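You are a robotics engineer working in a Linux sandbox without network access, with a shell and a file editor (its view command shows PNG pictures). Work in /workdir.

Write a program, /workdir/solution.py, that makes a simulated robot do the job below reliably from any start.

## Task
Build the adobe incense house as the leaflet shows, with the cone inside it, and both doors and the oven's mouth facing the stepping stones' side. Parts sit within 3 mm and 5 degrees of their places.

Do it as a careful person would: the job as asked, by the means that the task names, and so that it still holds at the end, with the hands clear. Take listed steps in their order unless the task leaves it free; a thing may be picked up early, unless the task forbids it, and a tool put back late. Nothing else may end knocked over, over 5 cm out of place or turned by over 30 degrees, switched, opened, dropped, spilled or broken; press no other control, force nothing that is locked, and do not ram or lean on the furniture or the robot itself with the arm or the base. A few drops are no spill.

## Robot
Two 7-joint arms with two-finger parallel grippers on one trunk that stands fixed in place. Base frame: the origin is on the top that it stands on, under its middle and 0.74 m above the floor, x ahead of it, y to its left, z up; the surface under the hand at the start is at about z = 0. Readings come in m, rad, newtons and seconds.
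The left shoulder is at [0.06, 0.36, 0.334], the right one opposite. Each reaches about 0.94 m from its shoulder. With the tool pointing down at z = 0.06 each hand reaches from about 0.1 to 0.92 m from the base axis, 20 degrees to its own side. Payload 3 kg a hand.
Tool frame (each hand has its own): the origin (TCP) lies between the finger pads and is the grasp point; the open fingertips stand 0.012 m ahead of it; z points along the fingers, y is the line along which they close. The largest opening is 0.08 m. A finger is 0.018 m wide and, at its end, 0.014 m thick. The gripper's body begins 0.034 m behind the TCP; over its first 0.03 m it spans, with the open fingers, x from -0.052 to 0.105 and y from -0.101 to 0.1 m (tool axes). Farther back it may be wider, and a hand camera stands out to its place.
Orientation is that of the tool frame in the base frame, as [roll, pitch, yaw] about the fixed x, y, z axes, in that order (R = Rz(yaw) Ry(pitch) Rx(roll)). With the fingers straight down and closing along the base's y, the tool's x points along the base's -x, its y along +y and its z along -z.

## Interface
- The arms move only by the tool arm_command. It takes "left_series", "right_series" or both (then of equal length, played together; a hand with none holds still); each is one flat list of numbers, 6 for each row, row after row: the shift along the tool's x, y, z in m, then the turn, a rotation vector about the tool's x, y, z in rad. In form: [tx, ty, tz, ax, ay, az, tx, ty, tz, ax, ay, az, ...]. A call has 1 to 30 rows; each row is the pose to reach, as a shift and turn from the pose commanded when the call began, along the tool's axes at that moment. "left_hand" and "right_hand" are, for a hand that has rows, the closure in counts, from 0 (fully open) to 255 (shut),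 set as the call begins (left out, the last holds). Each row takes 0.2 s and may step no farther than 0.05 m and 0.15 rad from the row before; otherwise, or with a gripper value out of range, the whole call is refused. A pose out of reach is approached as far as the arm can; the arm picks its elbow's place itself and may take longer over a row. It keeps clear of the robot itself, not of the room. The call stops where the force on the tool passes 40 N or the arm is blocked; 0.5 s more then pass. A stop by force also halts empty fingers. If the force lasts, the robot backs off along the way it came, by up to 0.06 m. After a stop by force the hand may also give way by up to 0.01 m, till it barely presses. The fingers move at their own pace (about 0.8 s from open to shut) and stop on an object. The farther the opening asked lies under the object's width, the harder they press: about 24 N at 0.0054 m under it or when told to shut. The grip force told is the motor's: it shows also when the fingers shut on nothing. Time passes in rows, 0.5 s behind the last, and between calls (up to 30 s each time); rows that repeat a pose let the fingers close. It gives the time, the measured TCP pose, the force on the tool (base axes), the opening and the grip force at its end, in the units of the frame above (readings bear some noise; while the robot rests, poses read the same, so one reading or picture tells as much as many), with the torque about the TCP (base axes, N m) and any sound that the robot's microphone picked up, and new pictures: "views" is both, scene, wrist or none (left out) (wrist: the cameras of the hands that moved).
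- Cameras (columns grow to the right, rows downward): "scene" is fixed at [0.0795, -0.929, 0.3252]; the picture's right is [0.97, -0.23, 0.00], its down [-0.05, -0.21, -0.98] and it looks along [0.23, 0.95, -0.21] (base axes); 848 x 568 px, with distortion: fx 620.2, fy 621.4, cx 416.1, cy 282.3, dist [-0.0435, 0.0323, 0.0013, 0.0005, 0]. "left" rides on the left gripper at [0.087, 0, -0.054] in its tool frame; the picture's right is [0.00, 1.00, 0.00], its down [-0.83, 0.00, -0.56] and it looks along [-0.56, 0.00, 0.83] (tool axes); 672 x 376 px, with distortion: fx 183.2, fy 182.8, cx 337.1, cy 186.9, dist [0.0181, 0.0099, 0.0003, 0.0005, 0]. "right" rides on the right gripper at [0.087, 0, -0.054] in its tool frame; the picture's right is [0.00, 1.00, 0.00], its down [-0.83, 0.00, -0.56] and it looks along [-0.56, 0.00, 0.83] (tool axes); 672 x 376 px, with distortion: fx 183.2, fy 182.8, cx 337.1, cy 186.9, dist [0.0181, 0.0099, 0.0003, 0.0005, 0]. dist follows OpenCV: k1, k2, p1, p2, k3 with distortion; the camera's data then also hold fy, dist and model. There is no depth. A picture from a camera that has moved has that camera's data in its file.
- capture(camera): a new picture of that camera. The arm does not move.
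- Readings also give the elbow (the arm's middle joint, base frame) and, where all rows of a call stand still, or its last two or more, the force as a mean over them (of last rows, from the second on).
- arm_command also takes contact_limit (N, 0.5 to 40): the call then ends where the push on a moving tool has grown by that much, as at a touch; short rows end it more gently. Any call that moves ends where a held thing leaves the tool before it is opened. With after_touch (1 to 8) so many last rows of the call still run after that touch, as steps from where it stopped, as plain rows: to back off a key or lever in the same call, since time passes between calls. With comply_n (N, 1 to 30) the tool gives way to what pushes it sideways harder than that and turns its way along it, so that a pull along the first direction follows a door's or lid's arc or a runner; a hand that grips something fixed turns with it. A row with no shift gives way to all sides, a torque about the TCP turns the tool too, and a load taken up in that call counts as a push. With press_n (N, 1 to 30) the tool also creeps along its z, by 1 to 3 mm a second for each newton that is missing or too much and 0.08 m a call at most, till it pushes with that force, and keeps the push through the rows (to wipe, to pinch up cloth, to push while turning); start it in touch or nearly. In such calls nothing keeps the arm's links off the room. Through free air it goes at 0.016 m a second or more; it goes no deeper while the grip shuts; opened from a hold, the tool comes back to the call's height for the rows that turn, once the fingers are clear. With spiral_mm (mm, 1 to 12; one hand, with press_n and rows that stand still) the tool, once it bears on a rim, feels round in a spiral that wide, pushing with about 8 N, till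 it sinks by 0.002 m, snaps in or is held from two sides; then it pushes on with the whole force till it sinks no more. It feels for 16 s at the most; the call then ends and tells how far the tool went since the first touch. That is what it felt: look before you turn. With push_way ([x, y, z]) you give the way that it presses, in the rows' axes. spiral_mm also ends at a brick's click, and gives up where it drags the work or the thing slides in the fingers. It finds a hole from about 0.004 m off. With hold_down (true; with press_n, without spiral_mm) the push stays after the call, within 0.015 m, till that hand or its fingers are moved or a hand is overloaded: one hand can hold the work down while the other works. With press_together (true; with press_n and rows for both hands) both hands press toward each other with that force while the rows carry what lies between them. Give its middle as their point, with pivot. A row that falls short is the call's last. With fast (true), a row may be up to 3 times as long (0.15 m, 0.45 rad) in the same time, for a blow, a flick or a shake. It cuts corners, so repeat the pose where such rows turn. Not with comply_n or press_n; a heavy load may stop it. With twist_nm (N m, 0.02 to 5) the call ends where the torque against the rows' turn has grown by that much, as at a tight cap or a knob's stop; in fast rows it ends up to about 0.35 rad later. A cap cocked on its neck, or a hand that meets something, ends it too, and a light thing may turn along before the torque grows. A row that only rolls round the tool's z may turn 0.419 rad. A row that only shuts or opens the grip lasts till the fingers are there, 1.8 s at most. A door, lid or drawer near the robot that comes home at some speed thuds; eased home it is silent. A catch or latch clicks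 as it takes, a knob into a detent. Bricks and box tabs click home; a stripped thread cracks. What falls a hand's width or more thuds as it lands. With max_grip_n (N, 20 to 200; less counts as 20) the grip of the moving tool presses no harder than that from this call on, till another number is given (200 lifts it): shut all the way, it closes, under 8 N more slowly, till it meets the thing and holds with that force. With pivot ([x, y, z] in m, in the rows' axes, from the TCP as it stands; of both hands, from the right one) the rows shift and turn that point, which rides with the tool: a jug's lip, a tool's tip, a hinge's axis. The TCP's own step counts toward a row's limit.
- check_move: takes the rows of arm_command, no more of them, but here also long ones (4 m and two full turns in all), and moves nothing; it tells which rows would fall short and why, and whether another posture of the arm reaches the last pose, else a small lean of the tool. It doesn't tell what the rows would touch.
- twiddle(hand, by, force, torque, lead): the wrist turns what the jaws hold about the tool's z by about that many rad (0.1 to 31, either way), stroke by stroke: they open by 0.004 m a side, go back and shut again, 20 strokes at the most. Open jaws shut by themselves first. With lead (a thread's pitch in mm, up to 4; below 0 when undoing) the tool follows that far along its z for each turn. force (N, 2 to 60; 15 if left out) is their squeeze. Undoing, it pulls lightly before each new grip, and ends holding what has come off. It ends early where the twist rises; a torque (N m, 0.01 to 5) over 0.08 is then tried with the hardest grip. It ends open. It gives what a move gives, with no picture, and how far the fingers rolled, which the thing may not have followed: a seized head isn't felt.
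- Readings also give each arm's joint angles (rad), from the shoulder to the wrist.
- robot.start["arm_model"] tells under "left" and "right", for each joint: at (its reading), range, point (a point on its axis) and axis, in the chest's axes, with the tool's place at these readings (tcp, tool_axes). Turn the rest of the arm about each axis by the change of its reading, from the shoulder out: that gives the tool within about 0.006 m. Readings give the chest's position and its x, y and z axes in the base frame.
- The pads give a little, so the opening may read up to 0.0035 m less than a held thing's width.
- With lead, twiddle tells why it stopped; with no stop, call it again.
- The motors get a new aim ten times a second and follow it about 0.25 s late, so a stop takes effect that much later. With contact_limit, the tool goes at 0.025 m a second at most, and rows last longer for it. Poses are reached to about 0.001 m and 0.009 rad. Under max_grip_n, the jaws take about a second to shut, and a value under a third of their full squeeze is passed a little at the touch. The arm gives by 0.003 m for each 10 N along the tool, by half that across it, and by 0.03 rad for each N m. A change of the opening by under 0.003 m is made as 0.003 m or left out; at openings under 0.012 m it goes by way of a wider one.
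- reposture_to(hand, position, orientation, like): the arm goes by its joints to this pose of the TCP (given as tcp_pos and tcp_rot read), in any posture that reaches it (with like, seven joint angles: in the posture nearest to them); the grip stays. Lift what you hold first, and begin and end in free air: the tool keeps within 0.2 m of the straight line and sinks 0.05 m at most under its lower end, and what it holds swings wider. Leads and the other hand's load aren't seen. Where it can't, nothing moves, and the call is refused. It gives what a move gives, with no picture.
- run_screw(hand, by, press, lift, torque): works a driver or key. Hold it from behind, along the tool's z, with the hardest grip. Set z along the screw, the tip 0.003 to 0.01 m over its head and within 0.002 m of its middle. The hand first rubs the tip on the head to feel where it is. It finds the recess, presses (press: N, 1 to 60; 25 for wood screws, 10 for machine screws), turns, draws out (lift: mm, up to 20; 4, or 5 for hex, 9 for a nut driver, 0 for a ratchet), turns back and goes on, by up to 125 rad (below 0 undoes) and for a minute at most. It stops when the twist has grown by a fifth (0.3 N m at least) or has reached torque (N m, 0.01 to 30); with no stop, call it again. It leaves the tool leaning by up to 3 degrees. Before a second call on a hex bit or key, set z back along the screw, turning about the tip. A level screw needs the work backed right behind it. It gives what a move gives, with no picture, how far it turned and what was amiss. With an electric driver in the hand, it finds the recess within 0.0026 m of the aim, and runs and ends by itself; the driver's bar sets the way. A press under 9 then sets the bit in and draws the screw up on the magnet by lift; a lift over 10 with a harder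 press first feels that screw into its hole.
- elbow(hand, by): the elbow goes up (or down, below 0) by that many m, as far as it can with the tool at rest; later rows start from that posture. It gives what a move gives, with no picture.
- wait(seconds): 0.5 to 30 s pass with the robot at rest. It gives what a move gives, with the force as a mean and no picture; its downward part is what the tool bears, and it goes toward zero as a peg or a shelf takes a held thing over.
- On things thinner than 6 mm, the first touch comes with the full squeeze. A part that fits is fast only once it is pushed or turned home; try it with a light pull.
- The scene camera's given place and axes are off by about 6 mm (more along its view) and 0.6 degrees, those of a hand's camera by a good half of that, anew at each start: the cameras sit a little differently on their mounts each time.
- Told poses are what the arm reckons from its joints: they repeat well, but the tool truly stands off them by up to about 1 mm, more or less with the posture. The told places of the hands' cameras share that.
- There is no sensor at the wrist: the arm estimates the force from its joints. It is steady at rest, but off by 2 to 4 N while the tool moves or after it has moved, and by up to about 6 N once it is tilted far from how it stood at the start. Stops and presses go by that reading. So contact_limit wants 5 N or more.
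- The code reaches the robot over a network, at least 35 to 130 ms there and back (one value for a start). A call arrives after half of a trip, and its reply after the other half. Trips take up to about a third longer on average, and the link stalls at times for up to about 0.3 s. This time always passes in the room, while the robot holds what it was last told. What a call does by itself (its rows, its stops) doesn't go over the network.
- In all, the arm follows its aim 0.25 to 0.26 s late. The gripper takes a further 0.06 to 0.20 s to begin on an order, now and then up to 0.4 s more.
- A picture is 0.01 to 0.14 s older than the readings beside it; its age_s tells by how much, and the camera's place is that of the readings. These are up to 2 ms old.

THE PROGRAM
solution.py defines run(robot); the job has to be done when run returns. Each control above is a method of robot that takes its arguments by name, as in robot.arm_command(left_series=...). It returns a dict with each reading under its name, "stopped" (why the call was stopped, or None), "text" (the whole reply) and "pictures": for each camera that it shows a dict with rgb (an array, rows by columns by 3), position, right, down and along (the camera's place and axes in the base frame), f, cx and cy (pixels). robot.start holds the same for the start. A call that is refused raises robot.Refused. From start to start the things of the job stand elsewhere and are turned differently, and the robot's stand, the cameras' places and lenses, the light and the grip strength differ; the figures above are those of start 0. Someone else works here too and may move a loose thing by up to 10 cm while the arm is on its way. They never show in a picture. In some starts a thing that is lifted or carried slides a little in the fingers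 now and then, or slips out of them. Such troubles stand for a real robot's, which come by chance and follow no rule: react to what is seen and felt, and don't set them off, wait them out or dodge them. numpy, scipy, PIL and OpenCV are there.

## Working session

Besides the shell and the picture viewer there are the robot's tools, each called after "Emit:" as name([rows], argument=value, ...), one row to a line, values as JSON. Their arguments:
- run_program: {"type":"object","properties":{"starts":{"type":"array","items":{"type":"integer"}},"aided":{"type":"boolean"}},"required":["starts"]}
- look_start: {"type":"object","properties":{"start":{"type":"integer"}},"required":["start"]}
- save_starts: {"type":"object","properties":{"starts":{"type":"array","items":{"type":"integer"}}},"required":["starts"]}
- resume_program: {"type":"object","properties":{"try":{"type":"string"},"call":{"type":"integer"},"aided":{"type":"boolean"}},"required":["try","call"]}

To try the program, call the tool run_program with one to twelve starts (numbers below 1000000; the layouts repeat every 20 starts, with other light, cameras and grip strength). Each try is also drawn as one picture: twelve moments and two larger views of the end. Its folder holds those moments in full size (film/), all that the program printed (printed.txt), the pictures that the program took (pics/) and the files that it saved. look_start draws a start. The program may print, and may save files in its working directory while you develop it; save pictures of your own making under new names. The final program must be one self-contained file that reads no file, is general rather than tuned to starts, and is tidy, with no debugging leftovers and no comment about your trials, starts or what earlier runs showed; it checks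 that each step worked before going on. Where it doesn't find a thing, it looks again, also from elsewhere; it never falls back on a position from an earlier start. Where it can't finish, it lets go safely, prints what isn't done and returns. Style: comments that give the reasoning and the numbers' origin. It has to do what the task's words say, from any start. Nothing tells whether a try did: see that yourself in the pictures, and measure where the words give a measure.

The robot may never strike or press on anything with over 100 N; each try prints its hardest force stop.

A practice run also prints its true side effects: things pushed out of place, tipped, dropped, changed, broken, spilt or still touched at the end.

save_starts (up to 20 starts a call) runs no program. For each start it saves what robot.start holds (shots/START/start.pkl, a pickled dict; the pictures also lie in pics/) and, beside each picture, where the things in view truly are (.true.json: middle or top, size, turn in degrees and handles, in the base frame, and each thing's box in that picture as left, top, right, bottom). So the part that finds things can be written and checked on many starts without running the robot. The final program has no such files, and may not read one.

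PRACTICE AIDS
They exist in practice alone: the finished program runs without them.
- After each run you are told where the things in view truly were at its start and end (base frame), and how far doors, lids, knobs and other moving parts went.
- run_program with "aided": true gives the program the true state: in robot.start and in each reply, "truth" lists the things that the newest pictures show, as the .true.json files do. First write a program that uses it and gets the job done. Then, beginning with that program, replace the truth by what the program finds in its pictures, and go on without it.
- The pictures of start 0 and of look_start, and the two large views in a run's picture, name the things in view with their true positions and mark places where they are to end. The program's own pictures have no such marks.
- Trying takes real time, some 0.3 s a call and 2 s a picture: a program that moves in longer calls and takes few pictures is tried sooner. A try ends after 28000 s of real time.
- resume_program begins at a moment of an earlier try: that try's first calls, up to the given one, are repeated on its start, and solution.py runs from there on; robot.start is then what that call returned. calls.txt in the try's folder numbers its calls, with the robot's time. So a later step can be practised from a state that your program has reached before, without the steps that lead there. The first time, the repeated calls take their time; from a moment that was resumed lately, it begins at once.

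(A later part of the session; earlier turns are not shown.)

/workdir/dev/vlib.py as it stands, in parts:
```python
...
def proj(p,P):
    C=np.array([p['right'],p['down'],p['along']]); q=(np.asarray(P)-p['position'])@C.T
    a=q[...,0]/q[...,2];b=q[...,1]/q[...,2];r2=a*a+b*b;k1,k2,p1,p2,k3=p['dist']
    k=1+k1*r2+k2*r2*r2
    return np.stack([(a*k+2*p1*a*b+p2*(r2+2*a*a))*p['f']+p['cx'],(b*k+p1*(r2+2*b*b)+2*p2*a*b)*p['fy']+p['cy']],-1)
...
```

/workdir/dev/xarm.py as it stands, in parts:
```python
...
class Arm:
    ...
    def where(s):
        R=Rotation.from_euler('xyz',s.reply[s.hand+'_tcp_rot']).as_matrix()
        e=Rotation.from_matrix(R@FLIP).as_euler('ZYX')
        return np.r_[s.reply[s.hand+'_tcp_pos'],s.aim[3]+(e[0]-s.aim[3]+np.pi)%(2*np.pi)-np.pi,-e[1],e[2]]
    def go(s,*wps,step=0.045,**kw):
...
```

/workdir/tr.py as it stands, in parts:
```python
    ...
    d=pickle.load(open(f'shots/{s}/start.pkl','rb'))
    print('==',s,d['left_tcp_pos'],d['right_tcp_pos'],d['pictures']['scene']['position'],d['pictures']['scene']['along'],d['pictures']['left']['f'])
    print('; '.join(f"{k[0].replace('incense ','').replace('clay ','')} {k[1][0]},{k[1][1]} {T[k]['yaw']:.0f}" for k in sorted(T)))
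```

View /workdir/pics/a.png

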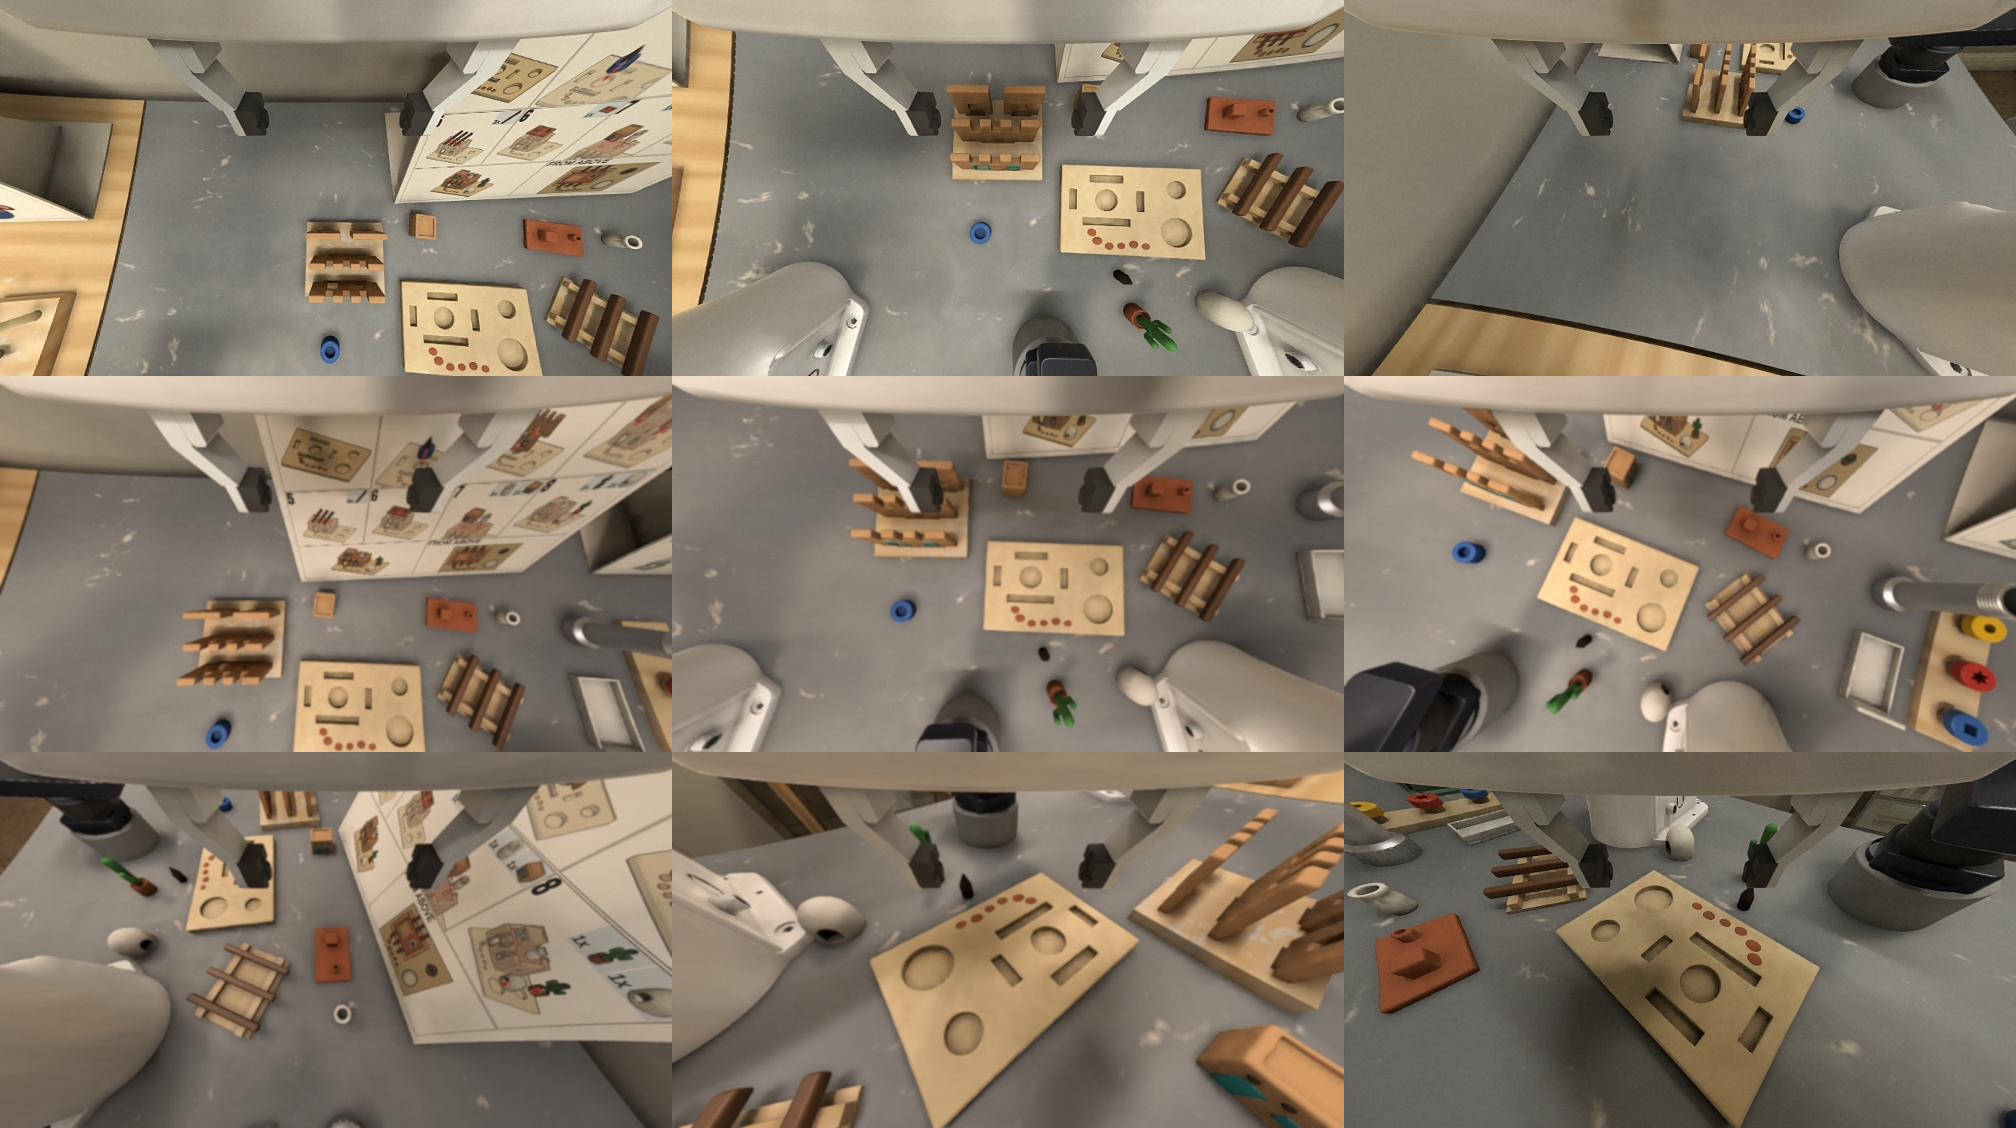

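```bash
mkdir -p /workdir/src; cd /workdir; cat > src/a_head.py <<'E'
import itertools

import cv2
import numpy as np
from scipy import ndimage
from scipy.spatial import ConvexHull
from scipy.spatial.transform import Rotation

MM = 0.001
DEG = np.pi / 180
SIDE = {"left": 1, "right": -1}


# ----------------------------------------------------------------------------
# Poses (4 x 4 matrices, metres)
# ----------------------------------------------------------------------------

def pose(shift=(0, 0, 0), turn=(0, 0, 0)):
    matrix = np.eye(4)
    matrix[:3, :3] = Rotation.from_rotvec(np.array(turn, float)).as_matrix()
    matrix[:3, 3] = shift
    return matrix


def flat_pose(x, y, yaw=0.0, z=0.0):
    return pose((x, y, z), (0, 0, yaw))


def inverse(matrix):
    return np.linalg.inv(matrix)


def apply(matrix, points):
    return np.asarray(points) @ matrix[:3, :3].T + matrix[:3, 3]


def yaw_of(matrix):
    return np.arctan2(matrix[1, 0] - matrix[0, 1], matrix[0, 0] + matrix[1, 1])


def tilt_of(matrix):
    return np.arccos(np.clip(matrix[2, 2], -1, 1))


def wrap(angle, period=2 * np.pi):
    return (angle + period / 2) % period - period / 2


def unit(vectors):
    return vectors / (np.linalg.norm(vectors, axis=-1, keepdims=True) + 1e-12)


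E
cat > src/b_solids.py <<'E'
# ----------------------------------------------------------------------------
# Solids. Every shape is a union of convex pieces, which makes outlines, sight
# lines and clearances simple plane tests.
# ----------------------------------------------------------------------------

class Piece:
    """The convex hull of some points (given in mm), in one colour."""

    def __init__(self, points, colour):
        self.points = np.asarray(points, float) * MM
        self.colour = colour
        hull = ConvexHull(self.points)
        self.faces = hull.equations
        self.planes = np.unique(hull.equations.round(6), axis=0)
        face, corner = np.nonzero(hull.neighbors > np.arange(len(hull.neighbors))[:, None])
        self.edge_faces = np.c_[face, hull.neighbors[face, corner]]
        self.edge_ends = np.c_[hull.simplices[face, (corner + 1) % 3],
                               hull.simplices[face, (corner + 2) % 3]]
        self.centre = self.points.mean(0)
        self.radius = np.linalg.norm(self.points - self.centre, axis=1).max()

    def hit(self, eye, rays):
        """Distance along each unit ray to the piece, inf for a miss."""
        depth = np.full(len(rays), np.inf)
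        to_centre = self.centre - eye
        near = to_centre @ to_centre - (rays @ to_centre) ** 2 < self.radius ** 2
        if near.any():
            slope = rays[near] @ self.planes[:, :3].T
            slope[slope == 0] = 1e-12
            reach = -(self.planes[:, :3] @ eye + self.planes[:, 3]) / slope
            enter = np.where(slope < 0, reach, 0).max(1)
            leave = np.where(slope > 0, reach, np.inf).min(1)
            depth[near] = np.where(enter < leave, enter, np.inf)
        return depth

    def outline(self, eye):
        """Edges between faces that look toward the eye and faces that look away."""
        lit = self.faces[:, :3] @ eye + self.faces[:, 3] > 0
        ends = self.edge_ends[lit[self.edge_faces[:, 0]] != lit[self.edge_faces[:, 1]]]
        start, end = self.points[ends[:, 0]], self.points[ends[:, 1]]
        outward = unit(np.cross(end - start, start - eye))
        return start, end, outward * np.sign((outward * (start - self.centre)).sum(1))[:, None]


class Mark:
    """The rim of a hole or a patch: a line (mm) on a surface of the given colour.

    Seen from outside, the hole or patch lies to the left of the line."""

    def __init__(self, line, facing, colour):
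        line = np.asarray(line, float) * MM
        self.start, self.end, self.colour = line[:-1], line[1:], colour
        self.facing = np.broadcast_to(facing, line.shape)[:-1]

    def outline(self, eye):
        # Under 12 degrees a rim is too foreshortened to be measured.
        seen = (unit(eye - self.start) * self.facing).sum(1) > 0.2
        start, end = self.start[seen], self.end[seen]
        return start, end, unit(np.cross(self.facing[seen], end - start))


def block(xs, ys, zs, colour, rounding=0.0):
    low, high = np.array([xs, ys, zs], float).T
    ball = unit(np.array([d for d in itertools.product((0, 1), repeat=3) if any(d)], float))
    points = []
    for signs in itertools.product((-1, 1), repeat=3):
        corner = (low + high) / 2 + np.array(signs) * ((high - low) / 2 - rounding)
        points.append(corner + ball * signs * rounding)
    return Piece(np.vstack(points), colour)


def circle(x, y, z, radius, sides=32):
    angles = np.linspace(0, 2 * np.pi, sides + 1)
    return np.c_[x + radius * np.cos(angles), y + radius * np.sin(angles), np.full(sides + 1, z)]


def rectangle(x, y, z, length, width):
    corners = [(-1, -1), (1, -1), (1, 1), (-1, 1), (-1, -1)]
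    return np.array([(x + a * length / 2, y + b * width / 2, z) for a, b in corners])


def turned(profile, colour, x=0.0, y=0.0, sides=32):
    """A body of revolution from (radius, height) pairs."""
    return Piece(np.vstack([circle(x, y, z, r, sides) for r, z in profile]), colour)


class Shape:
    def __init__(self, pieces, marks=()):
        self.pieces, self.marks = list(pieces), list(marks)
        self.points = np.vstack([piece.points for piece in self.pieces])
        self.low, self.high = self.points.min(0), self.points.max(0)
        self.centre = (self.low + self.high) / 2
        self.radius = np.linalg.norm(self.points - self.centre, axis=1).max()


class Thing:
    """A shape at a pose in the base frame."""

    def __init__(self, name, shape, at):
        self.name, self.shape, self.at = name, shape, at

    @property
    def centre(self):
        return apply(self.at, self.shape.centre)

    def moved(self, at):
        return Thing(self.name, self.shape, at)


def cast(things, eye, rays):
    """For each ray the distance to the first thing, that thing's index and its colour there."""
    depth = np.full(len(rays), np.inf)
    index = np.full(len(rays), -1)
    colour = np.full(len(rays), "", object)
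    for number, thing in enumerate(things):
        to_centre = thing.centre - eye
        near = np.nonzero(to_centre @ to_centre - (rays @ to_centre) ** 2 < thing.shape.radius ** 2)[0]
        if not len(near):
            continue
        own_eye, own_rays = apply(inverse(thing.at), eye), rays[near] @ thing.at[:3, :3]
        for piece in thing.shape.pieces:
            reach = piece.hit(own_eye, own_rays)
            first = reach < depth[near]
            depth[near[first]], index[near[first]], colour[near[first]] = reach[first], number, piece.colour
    return depth, index, colour


E
cat > src/c_shapes.py <<'E'
UP = (0, 0, 1)
HOUSE = (-36.5, 14.0)
OVEN_AT, CACTUS_AT = (66.8, -30.4), (68.6, 34.1)
def make_plinth():
    x, y = HOUSE
    rims = [rectangle(x, y - 33.3, 14, 72, 11.8), rectangle(x, y + 33.3, 14, 52, 11.8),
            rectangle(x - 51.7, y, 14, 11.8, 31.8), rectangle(x + 51.7, y, 14, 11.8, 31.8),
            circle(x, y, 14, 16.9), circle(*OVEN_AT, 14, 21.9), circle(*CACTUS_AT, 14, 13.9)]
    return Shape([block((-105, 105), (-68, 68), (0, 14), "sand", 0.5)], [Mark(rim, UP, "sand") for rim in rims])
PLINTH = make_plinth()

def make_finger():
    return Shape([block((-10, 10), (-1, 15), (-8, 13), "hand"),
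                  Piece([(x, y, z) for x in (-11.5, 11.5) for y, z in ((6, -8), (15, -8), (27, -34), (14, -34))], "hand"),
                  block((-11.5, 11.5), (0, 27), (-36, -27), "hand")])
FINGER = make_finger()
PALM = Shape([block((-28, 28), (-101, 101), (-105, -34), "hand", 5)])
def hand_things(tool, opening):
    return [Thing("hand", PALM, tool), Thing("hand", FINGER, tool @ flat_pose(0, opening / 2)),
            Thing("hand", FINGER, tool @ flat_pose(0, -opening / 2, np.pi))]

E
cat > src/d_view.py <<'E'
# ----------------------------------------------------------------------------
# Pictures, and fitting shapes to their edges
# ----------------------------------------------------------------------------

class Mount:
    """How a hand camera really sits, as a correction to its told place."""

    def __init__(self):
        self.error = np.eye(4)


class View:
    def __init__(self, reply, hand, mount):
        picture = reply["pictures"][hand]
        self.hand, self.mount = hand, mount
        self.rgb = picture["rgb"]
        self.focal = np.array([picture["f"], picture.get("fy", picture["f"])])
        self.middle = np.array([picture["cx"], picture["cy"]])
        self.distortion = np.array(picture.get("dist", np.zeros(5)), float)
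        axes = np.c_[picture["right"], picture["down"], picture["along"]]
        self.told = pose(picture["position"], Rotation.from_matrix(axes).as_rotvec())
        self.tool = pose(reply[hand + "_tcp_pos"], Rotation.from_euler("xyz", reply[hand + "_tcp_rot"]).as_rotvec())
        self.opening = reply[hand + "_grip_width"]
        self.slack = np.eye(4)

    @property
    def camera(self):
        return self.told @ self.mount.error @ self.slack

    @property
    def eye(self):
        return self.camera[:3, 3]

    def project(self, points):
        """Pixels of base-frame points; far outside the picture for those behind the camera."""
        local = apply(inverse(self.camera), points)
        flat = np.clip(local[..., :2] / np.maximum(local[..., 2:], 1e-4), -4, 4)
        flat[local[..., 2] < 0.005] = 4
        x, y = flat[..., 0], flat[..., 1]
        k1, k2, p1, p2, k3 = self.distortion
        r2 = np.minimum(x * x + y * y, 5.0)
        radial = 1 + r2 * (k1 + r2 * (k2 + r2 * k3))
        bent = np.stack([x * radial + 2 * p1 * x * y + p2 * (r2 + 2 * x * x),
                         y * radial + p1 * (r2 + 2 * y * y) + 2 * p2 * x * y], -1)
        return bent * self.focal + self.middle

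    def rays(self, pixels):
        flat = (np.asarray(pixels, float).reshape(-1, 1, 2) - self.middle) / self.focal
        flat = cv2.undistortPoints(flat, np.eye(3), self.distortion).reshape(-1, 2)
        return unit(np.c_[flat, np.ones(len(flat))]) @ self.camera[:3, :3].T

    def inside(self, pixels, margin=0):
        size = np.array(self.rgb.shape[1::-1])
        return ((pixels >= margin) & (pixels <= size - 1 - margin)).all(-1)


def sample(image, pixels):
    """Bilinear values of an image at an array of pixels, zero outside it."""
    flat = pixels.reshape(-1, 2).astype(np.float32)
    count = len(flat)
    flat = np.resize(flat, (count // 1024 + 1, 1024, 2))
    values = cv2.remap(image, flat, None, cv2.INTER_LINEAR).reshape(-1, *image.shape[2:])
    return values[:count].reshape(pixels.shape[:-1] + image.shape[2:])


def visible_outline(view, thing, others, spacing=3.0):
    """Points about `spacing` pixels apart on those edges of a thing that the view shows.

    Gives the points, a direction along the edge and one away from the material (all in the
    thing's frame) and the material's colour."""
    eye = apply(inverse(thing.at), view.eye)
    pixel = 1 / view.focal[0]
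    found = []
    for number, item in enumerate(thing.shape.pieces + thing.shape.marks):
        start, end, outward = item.outline(eye)
        if not len(start):
            continue
        middle = (start + end) / 2 - eye
        length = np.linalg.norm(np.cross(end - start, unit(middle)), axis=1) / np.linalg.norm(middle, axis=1)
        total = np.r_[0, np.cumsum(length / pixel)]
        stations = np.arange(spacing / 2, total[-1], spacing)
        edge = np.searchsorted(total, stations) - 1
        share = (stations - total[edge]) / (total[edge + 1] - total[edge])
        found.append((start[edge] + share[:, None] * (end - start)[edge], unit(end - start)[edge], outward[edge],
                      np.full(len(edge), item.colour, object), np.full(len(edge), isinstance(item, Mark)),
                      np.full(len(edge), number)))
    if not found:
        return [np.zeros((0, 3))] * 3 + [np.zeros(0, object), np.zeros(0, bool), np.zeros(0, int)]
    found = [np.concatenate(column) for column in zip(*found)]
    found = [column[view.inside(view.project(apply(thing.at, found[0])), 4)] for column in found]
    points, _, outward, _, is_mark, _ = found
    distance = np.linalg.norm(points - eye, axis=1)
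    scene = [thing] + others + hand_things(view.tool, view.opening)
    keep = np.ones(len(points), bool)
    for offset in (-2.0, 1.0, 3.0):
        rays = unit(apply(thing.at, points + outward * (offset * pixel * distance)[:, None]) - view.eye)
        depth, index, _ = cast(scene, view.eye, rays)
        if offset < 0:
            keep &= (index == 0) & (~is_mark | (depth > distance - 5 * MM))
        else:
            # Beside an outline there has to be background, not more of the same thing.
            keep &= np.where(index == 0, is_mark | (depth > distance + 15 * MM), depth > distance - 2 * MM)
    return [column[keep] for column in found]


# Brightness, and two colour differences that count 2.5 times as much: shadows change
# brightness alone, the edge of a part nearly always changes colour too.
EDGE_AXES = np.array([[1 / 3, 1 / 3, 1 / 3], [1.25, -1.25, 0], [0.625, 0.625, -1.25]], np.float32)


def measure_edges(view, thing, outline, reach):
    """Look across each outline point, `reach` pixels either way, for the likeliest edge."""
    points, along, outward, colours, is_mark, _ = outline
    pixels = view.project(apply(thing.at, points))
    tangent = unit(view.project(apply(thing.at, points + along * 1e-4)) - pixels)
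    normal = tangent[:, ::-1] * (1, -1)
    normal *= np.sign((normal * (view.project(apply(thing.at, points + outward * 1e-4)) - pixels)).sum(1))[:, None]
    steps = np.arange(-reach - 3, reach + 3.1, 0.5)
    line = pixels[:, None] + normal[:, None] * steps[:, None]
    image = view.rgb.astype(np.float32)
    profile = sum(sample(image, line + tangent[:, None] * side) for side in (-1, 0, 1)) / 3
    change = (profile[:, 4:] - profile[:, :-4]) @ EDGE_AXES.T
    steps, line = steps[2:-2], line[:, 2:-2]
    slope = np.linalg.norm(change, axis=2)
    strength = slope / (ndimage.uniform_filter1d(profile.mean(2), 9, axis=1)[:, 2:-2] + 30)
    score = np.minimum(strength, 0.25) * np.exp(-0.5 * (steps / reach) ** 2)
    score *= view.inside(line, 2) & (strength > 0.04) & (np.abs(steps) <= reach)
    score *= (slope >= np.roll(slope, 1, 1)) & (slope > np.roll(slope, -1, 1))
    score[is_mark] *= change[is_mark, :, 0] < 0
    best = np.clip(score.argmax(1), 1, len(steps) - 2)
    rows = np.arange(len(best))
    before, peak, after = (slope[rows, best + k] for k in (-1, 0, 1))
    offset = steps[best] + 0.25 * (after - before) / np.maximum(2 * peak - before - after, 1e-6)
    weight = np.minimum(strength[rows, best] / 0.15, 1) * (score[rows, best] > 0)
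    return normal, pixels + normal * np.where(weight > 0, offset, 0)[:, None], weight


class Freedom:
    """Things that may move together, about the axes of a frame, by about the given spreads."""

    def __init__(self, things, frame, shifts, turns):
        self.things, self.frame = list(things), frame.copy()
        self.spread = np.r_[shifts, turns].astype(float) + 1e-7
        self.total = np.zeros(6)

    def move(self, step):
        change = self.frame @ pose(step[:3], step[3:]) @ inverse(self.frame)
        self.frame = change @ self.frame
        for thing in self.things:
            thing.at = change @ thing.at
        self.total += step


def fit(views, freedoms, others=(), reaches=(8, 4, 2.5, 2), mount_spread=None, slack_spread=None):
    """Move the things till their outlines lie on the pictures' edges (robust Gauss-Newton).

    With mount_spread the cameras' mounts are solved for too, with slack_spread each view's
    own small error. Each freedom is left with `seen` (outline points in view), `support`
    (the share of them that lie on an edge) and `sigma` (how well each of its axes is fixed)."""
    things = [thing for freedom in freedoms for thing in freedom.things]
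    mounts = list({id(view.mount): view.mount for view in views}.values()) if mount_spread is not None else []
    slack_views = list(views) if slack_spread is not None else []
    spread = np.concatenate([f.spread for f in freedoms] + [mount_spread] * len(mounts) + [slack_spread] * len(slack_views))
    total = np.concatenate([f.total for f in freedoms] + [np.zeros(6)] * (len(mounts) + len(slack_views)))
    for reach in reaches:
        batches = []
        for view, (number, freedom) in itertools.product(views, enumerate(freedoms)):
            for thing in freedom.things:
                outline = visible_outline(view, thing, [t for t in things + list(others) if t is not thing])
                if len(outline[0]):
                    batches.append((view, number, thing, outline[0], *measure_edges(view, thing, outline, reach)))
        for softness in (1.0, 0.5, 0.3, 0.3):
            normal_matrix, pull = np.diag(spread ** -2.0), -total / spread ** 2
            tally = np.zeros((len(freedoms), 2))
            for view, number, thing, points, normal, target, weight in batches:
                world, camera, frame = apply(thing.at, points), view.camera, freedoms[number].frame
                miss = ((target - view.project(world)) * normal).sum(1)
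                local = apply(inverse(camera), world)
                scaled = normal * view.focal / local[:, 2:]
                gradient = np.c_[scaled, -(scaled * local[:, :2]).sum(1) / local[:, 2]]
                own = gradient @ camera[:3, :3].T @ frame[:3, :3]
                rows = np.zeros((len(points), len(spread) // 6, 6))
                rows[:, number] = np.c_[own, np.cross(apply(inverse(frame), world), own)]
                by_camera = -np.c_[gradient, np.cross(local, gradient)]
                if mounts:
                    rows[:, len(freedoms) + mounts.index(view.mount)] = by_camera
                if slack_views:
                    rows[:, len(freedoms) + len(mounts) + slack_views.index(view)] = by_camera
                rows = rows.reshape(len(points), -1)
                # Neighbouring points err together, so each counts as good to one pixel only.
                trust = weight / (1 + (miss / max(reach * softness, 0.6)) ** 2) ** 2
                normal_matrix += (rows.T * trust) @ rows
                pull += rows.T @ (trust * miss)
                tally[number] += len(points), ((weight > 0) & (np.abs(miss) < 1.3)).sum()
            step = np.linalg.solve(normal_matrix, pull)
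            total += step
            steps = iter(step.reshape(-1, 6))
            for freedom in freedoms:
                freedom.move(next(steps))
            for mount in mounts:
                mount.error = mount.error @ pose(*next(steps).reshape(2, 3))
            for view in slack_views:
                view.slack = view.slack @ pose(*next(steps).reshape(2, 3))
    sigmas = np.sqrt(np.diag(np.linalg.inv(normal_matrix))).reshape(-1, 6)
    for freedom, (seen, matched), sigma in zip(freedoms, tally, sigmas):
        freedom.seen, freedom.support, freedom.sigma = seen, matched / max(seen, 1), sigma


E
cat > dev/dl.py <<'E'
import glob,pickle,sys,json,time
for f in sorted(glob.glob('/workdir/src/*.py')): exec(compile(open(f).read(),f,'exec'))
np.set_printoptions(precision=2,suppress=True,linewidth=200)
def vec(T): return np.r_[T[:3,3]*1000,Rotation.from_matrix(T[:3,:3]).as_rotvec()/DEG]
def draw(view,things,others=(),scale=2,crop=None,gain=1.2,edges=True):
    im=cv2.resize(np.clip(view.rgb[...,::-1]*float(gain),0,255).astype('uint8'),None,fx=scale,fy=scale,interpolation=cv2.INTER_CUBIC)
    allp=[]
    for t in things:
        o=visible_outline(view,t,[u for u in list(things)+list(others) if u is not t])
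        if not len(o[0]): continue
        px=view.project(apply(t.at,o[0])); n,tg,w=measure_edges(view,t,o,2); allp.append(px)
        for p,q,ww in zip(px,tg,w):
            ok=ww>0 and np.linalg.norm(p-q)<1.3
            cv2.circle(im,tuple(int(round(v*16)) for v in (p+0.5)*scale-0.5),10 if scale<3 else 16,(0,255,0) if ok else (255,0,255),-1,cv2.LINE_AA,4)
    if crop:
        c=np.vstack(allp) if allp else np.array([[336,188.]]); c=(c.min(0)+c.max(0))/2*scale
        im=cv2.getRectSubPix(im,crop,tuple(np.round(c)+0.5))
    return im
def sheet(ims,n,name='/workdir/pics/a.png'):
    ims=list(ims)+[np.zeros_like(ims[0])]*(-len(ims)%n)
    cv2.imwrite(name,np.vstack([np.hstack(ims[k:k+n]) for k in range(0,len(ims),n)]))
def truth_of(L):
    T={}
    for l in L:
        for t in l[2].get('truth',[]): T[(t['name'],tuple(t['centre']))]=t
    return list(T.values())
MS=np.r_[[5*MM]*3,[0.5*DEG]*3]; SS=np.r_[[0.3*MM]*3,[0.05*DEG]*3]
E
cat > dev/t1.py <<'E'
exec(open('/workdir/dev/dl.py').read())
res={}
for f in sorted(glob.glob('/workdir/runs/007_*/log.pkl')):
    L=pickle.load(open(f,'rb')); t=[t for t in truth_of(L) if 'plinth' in t['name']][0]
    M={h:Mount() for h in SIDE}
    for h in SIDE:
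        V=[View(r,hh,M[hh]) for tag,hh,r in L if tag=='calib' and hh==h]
        P=Thing('plinth',PLINTH,flat_pose(*t['centre'][:2],t['yaw']*DEG)); t0=time.time()
        fr=Freedom([P],P.at,(0.01,0.01,0),(0,0,0.1)); fit(V,[fr],reaches=(16,12,8,4),mount_spread=MS)
        fit(V,[fr],reaches=(3,2,2),mount_spread=MS,slack_spread=SS)
        print(f[-16:-8],h,vec(M[h].error),fr.total[[0,1,5]]*[1000,1000,57.3],fr.seen,round(fr.support,2),round(time.time()-t0,1))
        for v in V:
            print('      slack',vec(v.slack))
            o=visible_outline(v,P,[]); n,tg,w=measure_edges(v,P,o,2)
            rays=v.rays(tg); z=apply(P.at,o[0])[:,2]; q=apply(inverse(P.at),v.eye+rays*((z-v.eye[2])/rays[:,2])[:,None])
            for k in range(8):
                m=(o[5]==k)&(w>0.3)&(z>0.01); res.setdefault(k,[]).append(np.c_[q[m,:2]*1000,o[1][m,:2]])
sheet([draw(v,[P],scale=1.4) for v in V[:2]],2)
for k,v in res.items():
    v=np.vstack(v)
    if k<5:
        c=v[:,:2].mean(0); ax=np.abs(v[:,2])>0.99; ay=np.abs(v[:,3])>0.99
        x0,x1,y0,y1=[np.median(a) for a in (v[ay&(v[:,0]<c[0]),0],v[ay&(v[:,0]>c[0]),0],v[ax&(v[:,1]<c[1]),1],v[ax&(v[:,1]>c[1]),1])]
        print(k,np.array([(x0+x1)/2,(y0+y1)/2,x1-x0,y1-y0]))
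    else:
        s=np.linalg.lstsq(np.c_[2*v[:,:2],np.ones(len(v))],(v[:,:2]**2).sum(1),rcond=None)[0]; print(k,s[:2],2*np.sqrt(s[2]+s[:2]@s[:2]))
E
python3 dev/t1.py
```

```text
_start13 left [ 1.47 -2.44  2.18 -0.36 -0.01  0.13] [-0.69 -0.6  -0.82] 1435.0 0.98 0.3
      slack [-0.11 -0.1  -0.16  0.    0.01 -0.01]
      slack [ 0.28 -0.03  0.17  0.    0.01  0.04]
      slack [-0.17  0.13 -0.   -0.01 -0.02 -0.02]
_start13 right [ 0.64 -0.97  0.4  -0.33 -0.23 -0.16] [ 0.65 -1.2  -0.23] 1400.0 0.99 0.3
      slack [ 0.06 -0.12  0.22  0.02  0.    0.01]
      slack [-0.04  0.06 -0.24 -0.01  0.03 -0.04]
      slack [-0.02  0.06  0.02 -0.01 -0.03  0.03]
_start14 left [-0.51 -1.8   2.29 -0.43  0.08 -0.  ] [-0.2   1.39  0.54] 1450.0 0.98 0.3
      slack [-0.09 -0.1  -0.11  0.   -0.01  0.  ]
      slack [ 0.23  0.08 -0.02 -0.01  0.05  0.  ]
      slack [-0.14  0.02  0.13  0.   -0.03 -0.  ]
_start14 right [ 0.15 -0.91  4.76 -0.18  0.3   0.29] [-0.6  0.3  0.2] 1422.0 0.99 0.3
      slack [ 0.1  -0.09 -0.01  0.01  0.01  0.01]
      slack [-0.18 -0.03  0.01  0.01  0.   -0.03]
      slack [ 0.08  0.12 -0.   -0.02 -0.01  0.02]
7_start2 left [-0.19 -1.72 -8.74 -0.33 -0.03  0.02] [ 0.11 -1.83 -0.17] 1364.0 0.99 0.3
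      slack [-0.01 -0.07 -0.04  0.01  0.01 -0.03]
      slack [ 0.09  0.01  0.12  0.   -0.    0.03]
      slack [-0.08  0.06 -0.08 -0.02 -0.01  0.  ]
7_start2 right [ 2.81 -0.34 -5.   -0.48 -0.01 -0.17] [ 0.21 -0.64 -0.03] 1366.0 0.99 0.3
      slack [ 0.01 -0.15 -0.01  0.   -0.   -0.  ]
      slack [-0.14  0.05  0.13  0.   -0.01 -0.03]
      slack [ 0.13  0.1  -0.12 -0.    0.01  0.03]
7_start7 left [ 2.99 -1.07  3.61 -0.54  0.09  0.1 ] [-1.04  0.95  0.28] 1444.0 0.98 0.3
      slack [ 0.06 -0.26  0.37  0.02  0.02  0.01]
      slack [-0.06  0.21 -0.18 -0.01 -0.04  0.02]
      slack [-0.    0.05 -0.19 -0.01  0.02 -0.04]
7_start7 right [ 0.04 -0.75  1.98 -0.04 -0.06 -0.2 ] [-0.69  0.38  0.35] 1422.0 0.98 0.3
      slack [-0.11  0.31 -0.16 -0.01 -0.04  0.01]
      slack [ 0.28 -0.07  0.01 -0.    0.03  0.01]
      slack [-0.16 -0.24  0.15  0.01  0.   -0.03]
0 [  0.01  -0.08 210.05 135.87]
1 [-36.2  -19.17  71.82  11.75]
2 [-36.23  47.22  51.75  11.74]
3 [-87.53  14.04  11.41  31.59]
4 [15.07 14.09 11.61 31.73]
5 [-36.23  14.  ] 33.89645763653376
6 [ 66.32 -30.21] 43.9788754990985
7 [68.44 34.13] 27.85278551902423
```

View /workdir/pics/a.png

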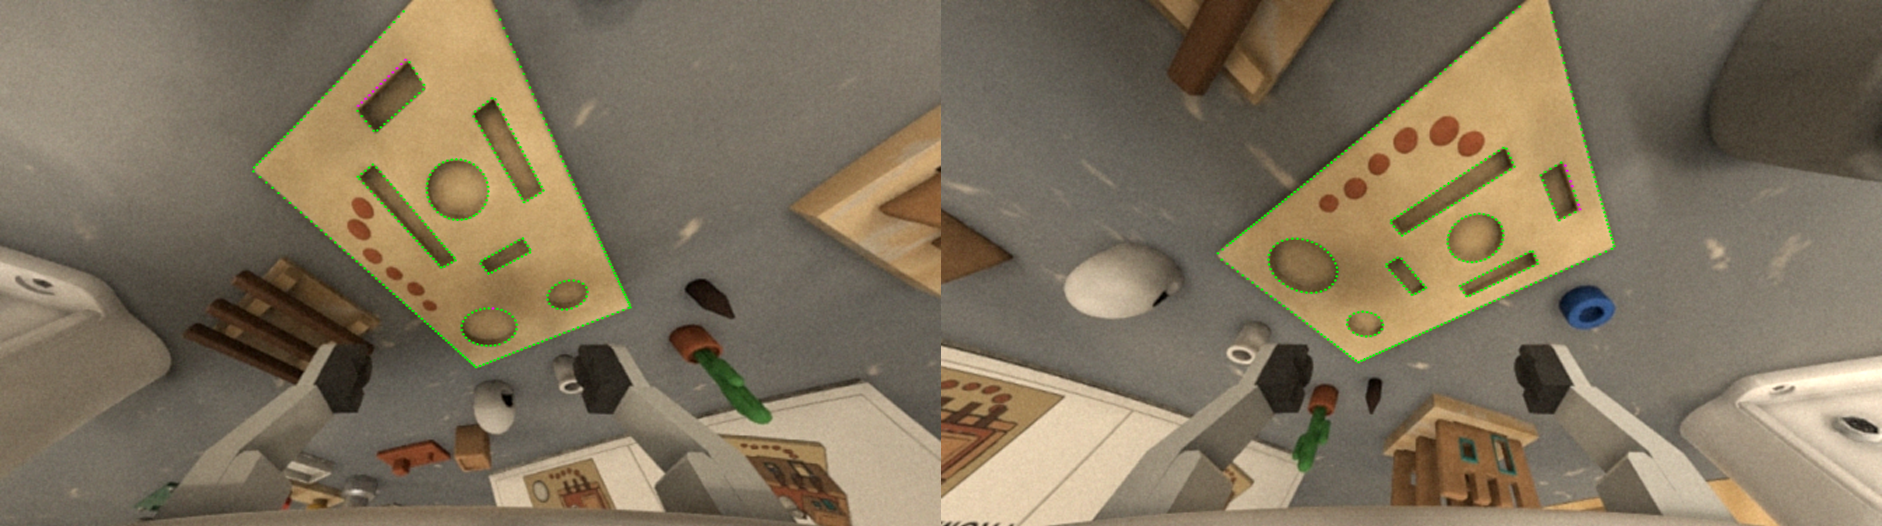

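```bash
cd /workdir; python3 - <<'E'
exec(open('/workdir/dev/dl.py').read())
L=pickle.load(open('runs/007_start2/log.pkl','rb'))
ims=[]
for i in (0,5,15):
    v=View(L[i][2],L[i][1],Mount()); ims.append(cv2.resize(np.clip(v.rgb[215:345,170:290,::-1]*1.4,0,255).astype('uint8'),None,fx=5,fy=5,interpolation=cv2.INTER_CUBIC))
sheet(ims,3)
E
```

```text
(no output)
```

View /workdir/pics/a.png

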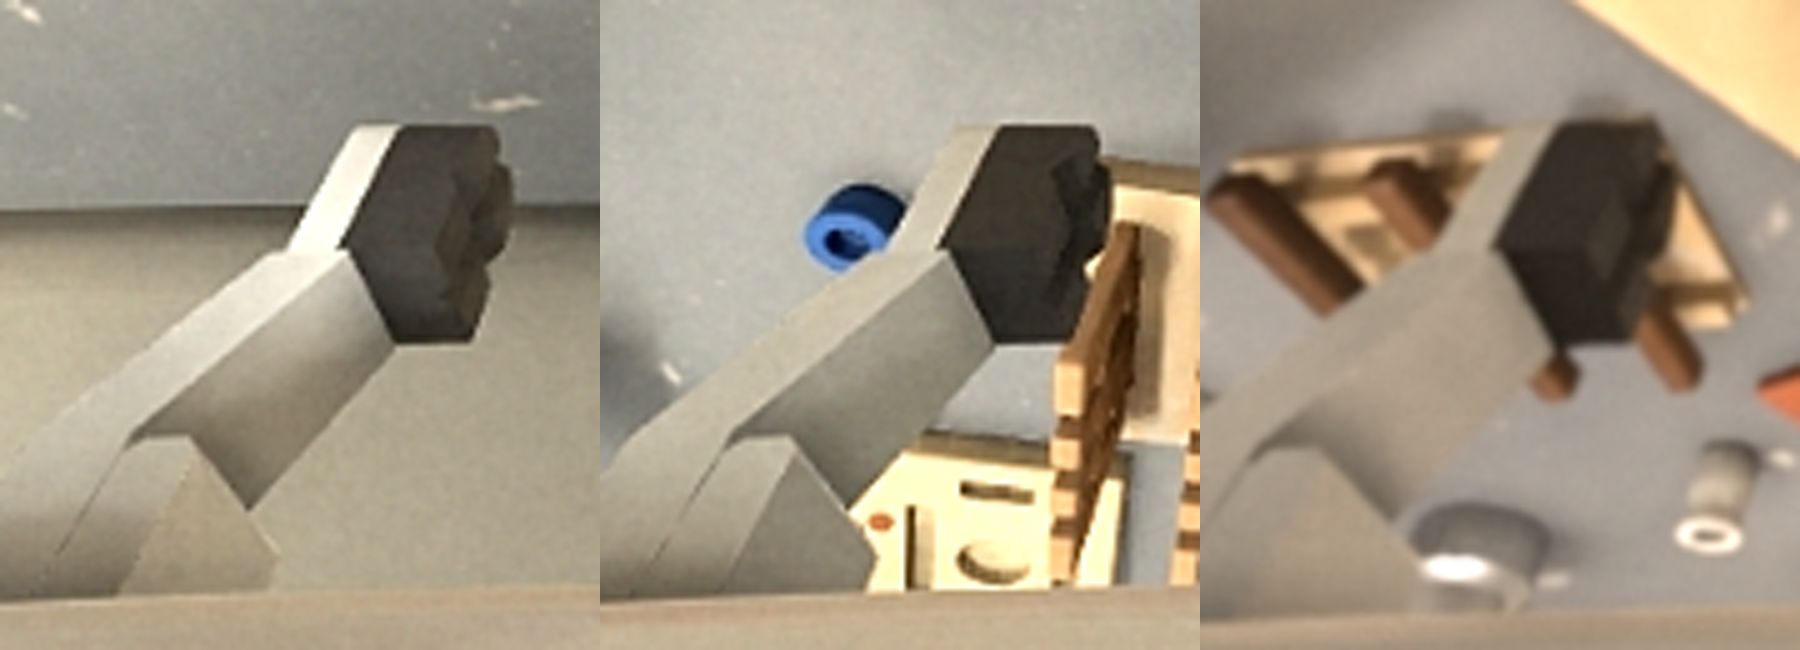

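```bash
cd /workdir; python3 - <<'E'
s=open('src/d_view.py').read()
s=s.replace("        self.slack = np.eye(4)\n","").replace(" @ self.slack","")
a=s.index("def fit(views")
s=s[:a]+'''def pad_outline(view):
    """Points on the four clean edges of each dark finger pad, in the tool frame."""
    half, back, tip, rear = PAD * MM
    outer = view.opening / 2 + back
    edges = [((half, outer - 6 * MM, tip), (half, outer, tip), (0, 0, 1)),
             ((half, outer, tip), (half, outer, rear), (0, 1, 0)),
             ((half, outer, rear), (-half, outer, rear), (0, 1, 0)),
             ((-half, outer, rear), (-half, outer - 6 * MM, rear), (0, 0, -1))]
    columns = [], [], []
    for (start, end, outward), side in itertools.product(np.array(edges), (1, -1)):
        for share in np.linspace(0.2, 0.8, 8):
            for column, value in zip(columns, (start + share * (end - start), unit(end - start), outward)):
                column.append(value * (1, side, 1))
    count = len(columns[0])
    return [np.array(column) for column in columns] + [np.full(count, "pad", object), np.zeros(count, bool), np.zeros(count, int)]


def fit(views, freedoms, others=(), reaches=(8, 4, 2.5, 2), mount_spread=None):
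    """Move the things till their outlines lie on the pictures' edges (robust Gauss-Newton).

    With mount_spread the camera's mount is solved for too, tied to the tool by the finger pads.
    Each freedom is left with `seen` (outline points in view), `support` (the share of them
    that lie on an edge) and `sigma` (how well each of its axes is fixed)."""
    things = [thing for freedom in freedoms for thing in freedom.things]
    calibrating = mount_spread is not None
    spread = np.concatenate([f.spread for f in freedoms] + [mount_spread] * calibrating)
    total = np.concatenate([f.total for f in freedoms] + [np.zeros(6)] * calibrating)
    for reach in reaches:
        batches = []
        for view in views:
            outlines = [(number, thing, visible_outline(view, thing, [t for t in things + list(others) if t is not thing]))
                        for number, freedom in enumerate(freedoms) for thing in freedom.things]
            if calibrating and reach <= 4:
                outlines.append((None, Thing("pads", None, view.tool), pad_outline(view)))
            batches += [(view, number, thing, outline[0], *measure_edges(view, thing, outline, reach))
                        for number, thing, outline in outlines if len(outline[0])]
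        for softness in (1.0, 0.5, 0.3, 0.3):
            normal_matrix, pull = np.diag(spread ** -2.0), -total / spread ** 2
            tally = np.zeros((len(freedoms), 2))
            for view, number, thing, points, normal, target, weight in batches:
                world, camera = apply(thing.at, points), view.camera
                miss = ((target - view.project(world)) * normal).sum(1)
                local = apply(inverse(camera), world)
                scaled = normal * view.focal / local[:, 2:]
                gradient = np.c_[scaled, -(scaled * local[:, :2]).sum(1) / local[:, 2]]
                rows = np.zeros((len(points), len(spread) // 6, 6))
                if number is not None:
                    frame = freedoms[number].frame
                    own = gradient @ camera[:3, :3].T @ frame[:3, :3]
                    rows[:, number] = np.c_[own, np.cross(apply(inverse(frame), world), own)]
                    tally[number] += len(points), ((weight > 0) & (np.abs(miss) < 1.3)).sum()
                if calibrating:
                    rows[:, -1] = -np.c_[gradient, np.cross(local, gradient)]
                rows = rows.reshape(len(points), -1)
                # Neighbouring points err together, so each counts as good to one pixel only.
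                trust = weight / (1 + (miss / max(reach * softness, 0.6)) ** 2) ** 2
                normal_matrix += (rows.T * trust) @ rows
                pull += rows.T @ (trust * miss)
            step = np.linalg.solve(normal_matrix, pull)
            total += step
            for freedom, own_step in zip(freedoms, step.reshape(-1, 6)):
                freedom.move(own_step)
            if calibrating:
                views[0].mount.error = views[0].mount.error @ pose(step[-6:-3], step[-3:])
    sigmas = np.sqrt(np.diag(np.linalg.inv(normal_matrix))).reshape(-1, 6)
    for freedom, (seen, matched), sigma in zip(freedoms, tally, sigmas):
        freedom.seen, freedom.support, freedom.sigma = seen, matched / max(seen, 1), sigma


'''
open('src/d_view.py','w').write(s)
s=open('src/c_shapes.py').read()
s=s.replace("(-36.5, 14.0)","(-36.0, 14.0)").replace("(66.8, -30.4), (68.6, 34.1)","(66.0, -30.0), (68.0, 34.0)").replace("33.3","33").replace("51.7","51").replace("11.8","11.6").replace("31.8","31.6").replace(", 72,",", 71.6,").replace(", 52,",", 51.6,").replace("16.9","16.8").replace("21.9","21.8").replace("13.9","13.8").replace('"sand", 0.5','"sand", 1.5')
s+="PAD = np.array([8.8, 9.5, 12.0, -6.5])\n"
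open('src/c_shapes.py','w').write(s)
E
cat >> dev/dl.py <<'E'
def calibrate_log(L,M=None,verbose=False):
    t=[t for t in truth_of(L) if 'plinth' in t['name']][0]
    M={h:Mount() for h in SIDE}; out={}
    for h in SIDE:
        V=[View(r,hh,M[hh]) for tag,hh,r in L if tag in('calib','clay yard plinth') and hh==h and hh in r['pictures']]
        P=Thing('plinth',PLINTH,flat_pose(*t['centre'][:2],t['yaw']*DEG))
        fr=Freedom([P],P.at,(0.01,0.01,0.0007),(0.15*DEG,0.15*DEG,0.1)); fit(V,[fr],reaches=(16,12,8,6,4,3,2,2),mount_spread=MS)
        out[h]=(V,P,fr)
        if verbose: print(h,vec(M[h].error),fr.total*([1000]*3+[57.3]*3),fr.seen,round(fr.support,2))
    return M,out
E
cat > dev/t1.py <<'E'
exec(open('/workdir/dev/dl.py').read())
Ls=[pickle.load(open(f,'rb')) for f in sorted(glob.glob('/workdir/runs/007_*/log.pkl'))]
from scipy.optimize import least_squares
for it in range(3):
  res={}; obs=[]
  for L in Ls:
    M,out=calibrate_log(L,verbose=it==2)
    for h,(V,P,fr) in out.items():
        for v in V:
            o=pad_outline(v); obs.append((v,*measure_edges(v,Thing('p',None,v.tool),o,4 if it==0 else 2)))
            o=visible_outline(v,P,[]); n,tg,w=measure_edges(v,P,o,2)
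            rays=v.rays(tg)@P.at[:3,:3]; e=apply(inverse(P.at),v.eye); z=o[0][:,2]; q=e+rays*((z-e[2])/rays[:,2])[:,None]
            for k in range(8):
                m=(o[5]==k)&(w>0.3)&(z>0.01); res.setdefault(k,[]).append(np.c_[q[m,:2]*1000,o[1][m,:2],np.einsum('ij,ij->i',q[m]-o[0][m],o[2][m])*1000])
  def f(p):
    PAD[:]=p
    return np.concatenate([w*((tg-v.project(apply(v.tool,pad_outline(v)[0])))*n).sum(1) for v,n,tg,w in obs])
  r=least_squares(f,PAD.copy(),loss='cauchy',f_scale=0.5); print('PAD',r.x,np.median(np.abs(f(r.x))))
for k,v in res.items():
    v=np.vstack(v); print('bias',round(np.median(v[:,4]),2),end=' ')
    if k<5:
        c=v[:,:2].mean(0); ax=np.abs(v[:,2])>0.99; ay=np.abs(v[:,3])>0.99
        x0,x1,y0,y1=[np.median(a) for a in (v[ay&(v[:,0]<c[0]),0],v[ay&(v[:,0]>c[0]),0],v[ax&(v[:,1]<c[1]),1],v[ax&(v[:,1]>c[1]),1])]
        print(k,np.array([(x0+x1)/2,(y0+y1)/2,x1-x0,y1-y0]))
    else:
        s=np.linalg.lstsq(np.c_[2*v[:,:2],np.ones(len(v))],(v[:,:2]**2).sum(1),rcond=None)[0]; print(k,s[:2],2*np.sqrt(s[2]+s[:2]@s[:2]))
E
python3 dev/t1.py
```

```text
PAD [ 9.34  9.15 10.48 -6.42] 0.6926581570296726
PAD [ 9.5   9.08 10.1  -6.35] 0.33125935985656085
left [ 1.53 -0.96  2.42  0.05  0.01 -0.01] [-0.74 -0.51  0.42  0.08 -0.09 -0.65] 1429.0 1.0
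right [ 0.61  0.05  0.79 -0.03 -0.28 -0.1 ] [ 0.74 -1.15  0.39  0.03 -0.09 -0.31] 1402.0 1.0
left [ 0.35 -1.14  3.46 -0.07 -0.18  0.3 ] [-0.2   1.37 -0.65 -0.03 -0.03  0.2 ] 1447.0 1.0
right [-0.24  0.03  5.33  0.15  0.47 -0.17] [-0.53  0.32  0.05  0.07 -0.05  0.67] 1420.0 1.0
left [-1.16 -0.7  -8.04  0.    0.36 -0.67] [ 0.07 -1.75 -0.05  0.05  0.04  0.66] 1366.0 1.0
right [ 2.5   0.98 -4.63 -0.11  0.05 -0.15] [ 0.25 -0.58  0.39  0.06  0.07 -0.04] 1367.0 0.99
left [ 3.65 -0.57  4.51 -0.31 -0.2   0.58] [-1.11  1.01 -0.25  0.17 -0.1  -0.3 ] 1441.0 1.0
right [-0.61  0.52  2.46  0.34  0.13 -0.06] [-0.78  0.46  0.16  0.13 -0.01  0.34] 1418.0 1.0
PAD [ 9.51  9.08  9.94 -6.32] 0.35601733669937863
bias -0.02 0 [  0.03  -0.14 209.69 135.49]
bias -0.04 1 [-35.95 -19.03  71.51  11.7 ]
bias -0.02 2 [-36.    47.03  51.43  11.65]
bias 0.09 3 [-87.07  14.09  11.38  31.54]
bias 0.02 4 [15.04 14.07 11.57 31.57]
bias -0.12 5 [-35.97  13.99] 33.717790100548605
bias -0.13 6 [ 66.01 -30.02] 43.76948984103868
bias -0.07 7 [68.08 33.97] 27.67081109053987
```

```bash
cd /workdir; python3 - <<'E'
s=open('src/d_view.py').read()
a=s.index("    half, back, tip, rear = PAD"); b=s.index("    columns = [], [], []")
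s=s[:a]+'''    tip, heel, far_heel = PAD_CORNERS * MM + (0, view.opening / 2, 0)
    inward = np.array([0, -6 * MM, 0])
    edges = [(tip + inward, tip, (0, 0, 1)), (tip, heel, (0, 1, 0)),
             (heel, far_heel, (0, 1, 0)), (far_heel, far_heel + inward, (0, 0, -1))]
'''+s[b:]
open('src/d_view.py','w').write(s)
s=open('src/c_shapes.py').read()
s=s.replace("PAD = np.array([8.8, 9.5, 12.0, -6.5])","PAD_CORNERS = np.array([(8.8, 9.1, 10.3), (8.8, 9.1, -7.0), (-8.8, 9.1, -6.0)])")
open('src/c_shapes.py','w').write(s)
s=open('dev/t1.py').read()
s=s.replace("PAD[:]=p","PAD_CORNERS[:,1:]=p.reshape(3,2)").replace("PAD.copy()","PAD_CORNERS[:,1:].ravel()").replace("range(3)","range(6)").replace("it==2","it==5")
s=s[:s.index("for k,v in res.items")]+"print(np.median(f(r.x).reshape(-1,8,8),axis=(0,2)), np.median(np.abs(f(r.x).reshape(-1,8,8)),axis=(0,2)))\n"
open('dev/t1.py','w').write(s)
E
python3 dev/t1.py
```

```text
PAD [ 9.04  8.87  9.19 -5.99  8.85 -6.1 ] 0.858783932095436
PAD [ 9.09  8.81  9.25 -5.72  8.71 -6.14] 0.41805782918856615
PAD [ 9.12  8.78  9.29 -5.57  8.6  -6.16] 0.4433047964835478
PAD [ 9.14  8.75  9.32 -5.5   8.59 -6.16] 0.4308581117061473
PAD [ 9.18  8.74  9.33 -5.49  8.57 -6.15] 0.40756601441616314
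left [ 1.09 -1.16  2.66  0.04  0.2  -0.41] [-0.73 -0.5   0.13  0.08 -0.1  -0.2 ] 1432.0 1.0
right [ 0.68 -0.21  1.24 -0.01 -0.3  -0.09] [ 0.73 -1.15 -0.14  0.03 -0.09 -0.32] 1403.0 1.0
left [-0.1  -1.3   3.92 -0.03 -0.02  0.08] [-0.19  1.38 -1.18 -0.03 -0.01  0.47] 1447.0 1.0
right [ 0.02 -0.33  5.79  0.13  0.37 -0.04] [-0.53  0.32 -0.51  0.08 -0.05  0.51] 1419.0 1.0
left [-0.56 -0.44 -8.32  0.02  0.15 -0.4 ] [ 0.07 -1.74  0.29  0.04  0.04  0.33] 1365.0 1.0
right [ 2.48  0.56 -4.18 -0.14  0.06 -0.18] [ 0.26 -0.59 -0.17  0.06  0.07 -0.  ] 1367.0 0.99
left [ 2.67 -0.43  4.03 -0.34  0.18 -0.02] [-1.1   1.01  0.27  0.16 -0.09  0.41] 1440.0 1.0
right [-0.29  0.06  2.98  0.31 -0.01  0.25] [-0.78  0.45 -0.46  0.14 -0.01  0.01] 1418.0 1.0
PAD [ 9.18  8.74  9.37 -5.44  8.56 -6.15] 0.4213061741642106
[-0.    0.    0.    0.    0.    0.    0.04 -0.03] [0.35 0.59 0.66 0.55 0.42 0.31 0.48 0.34]
```

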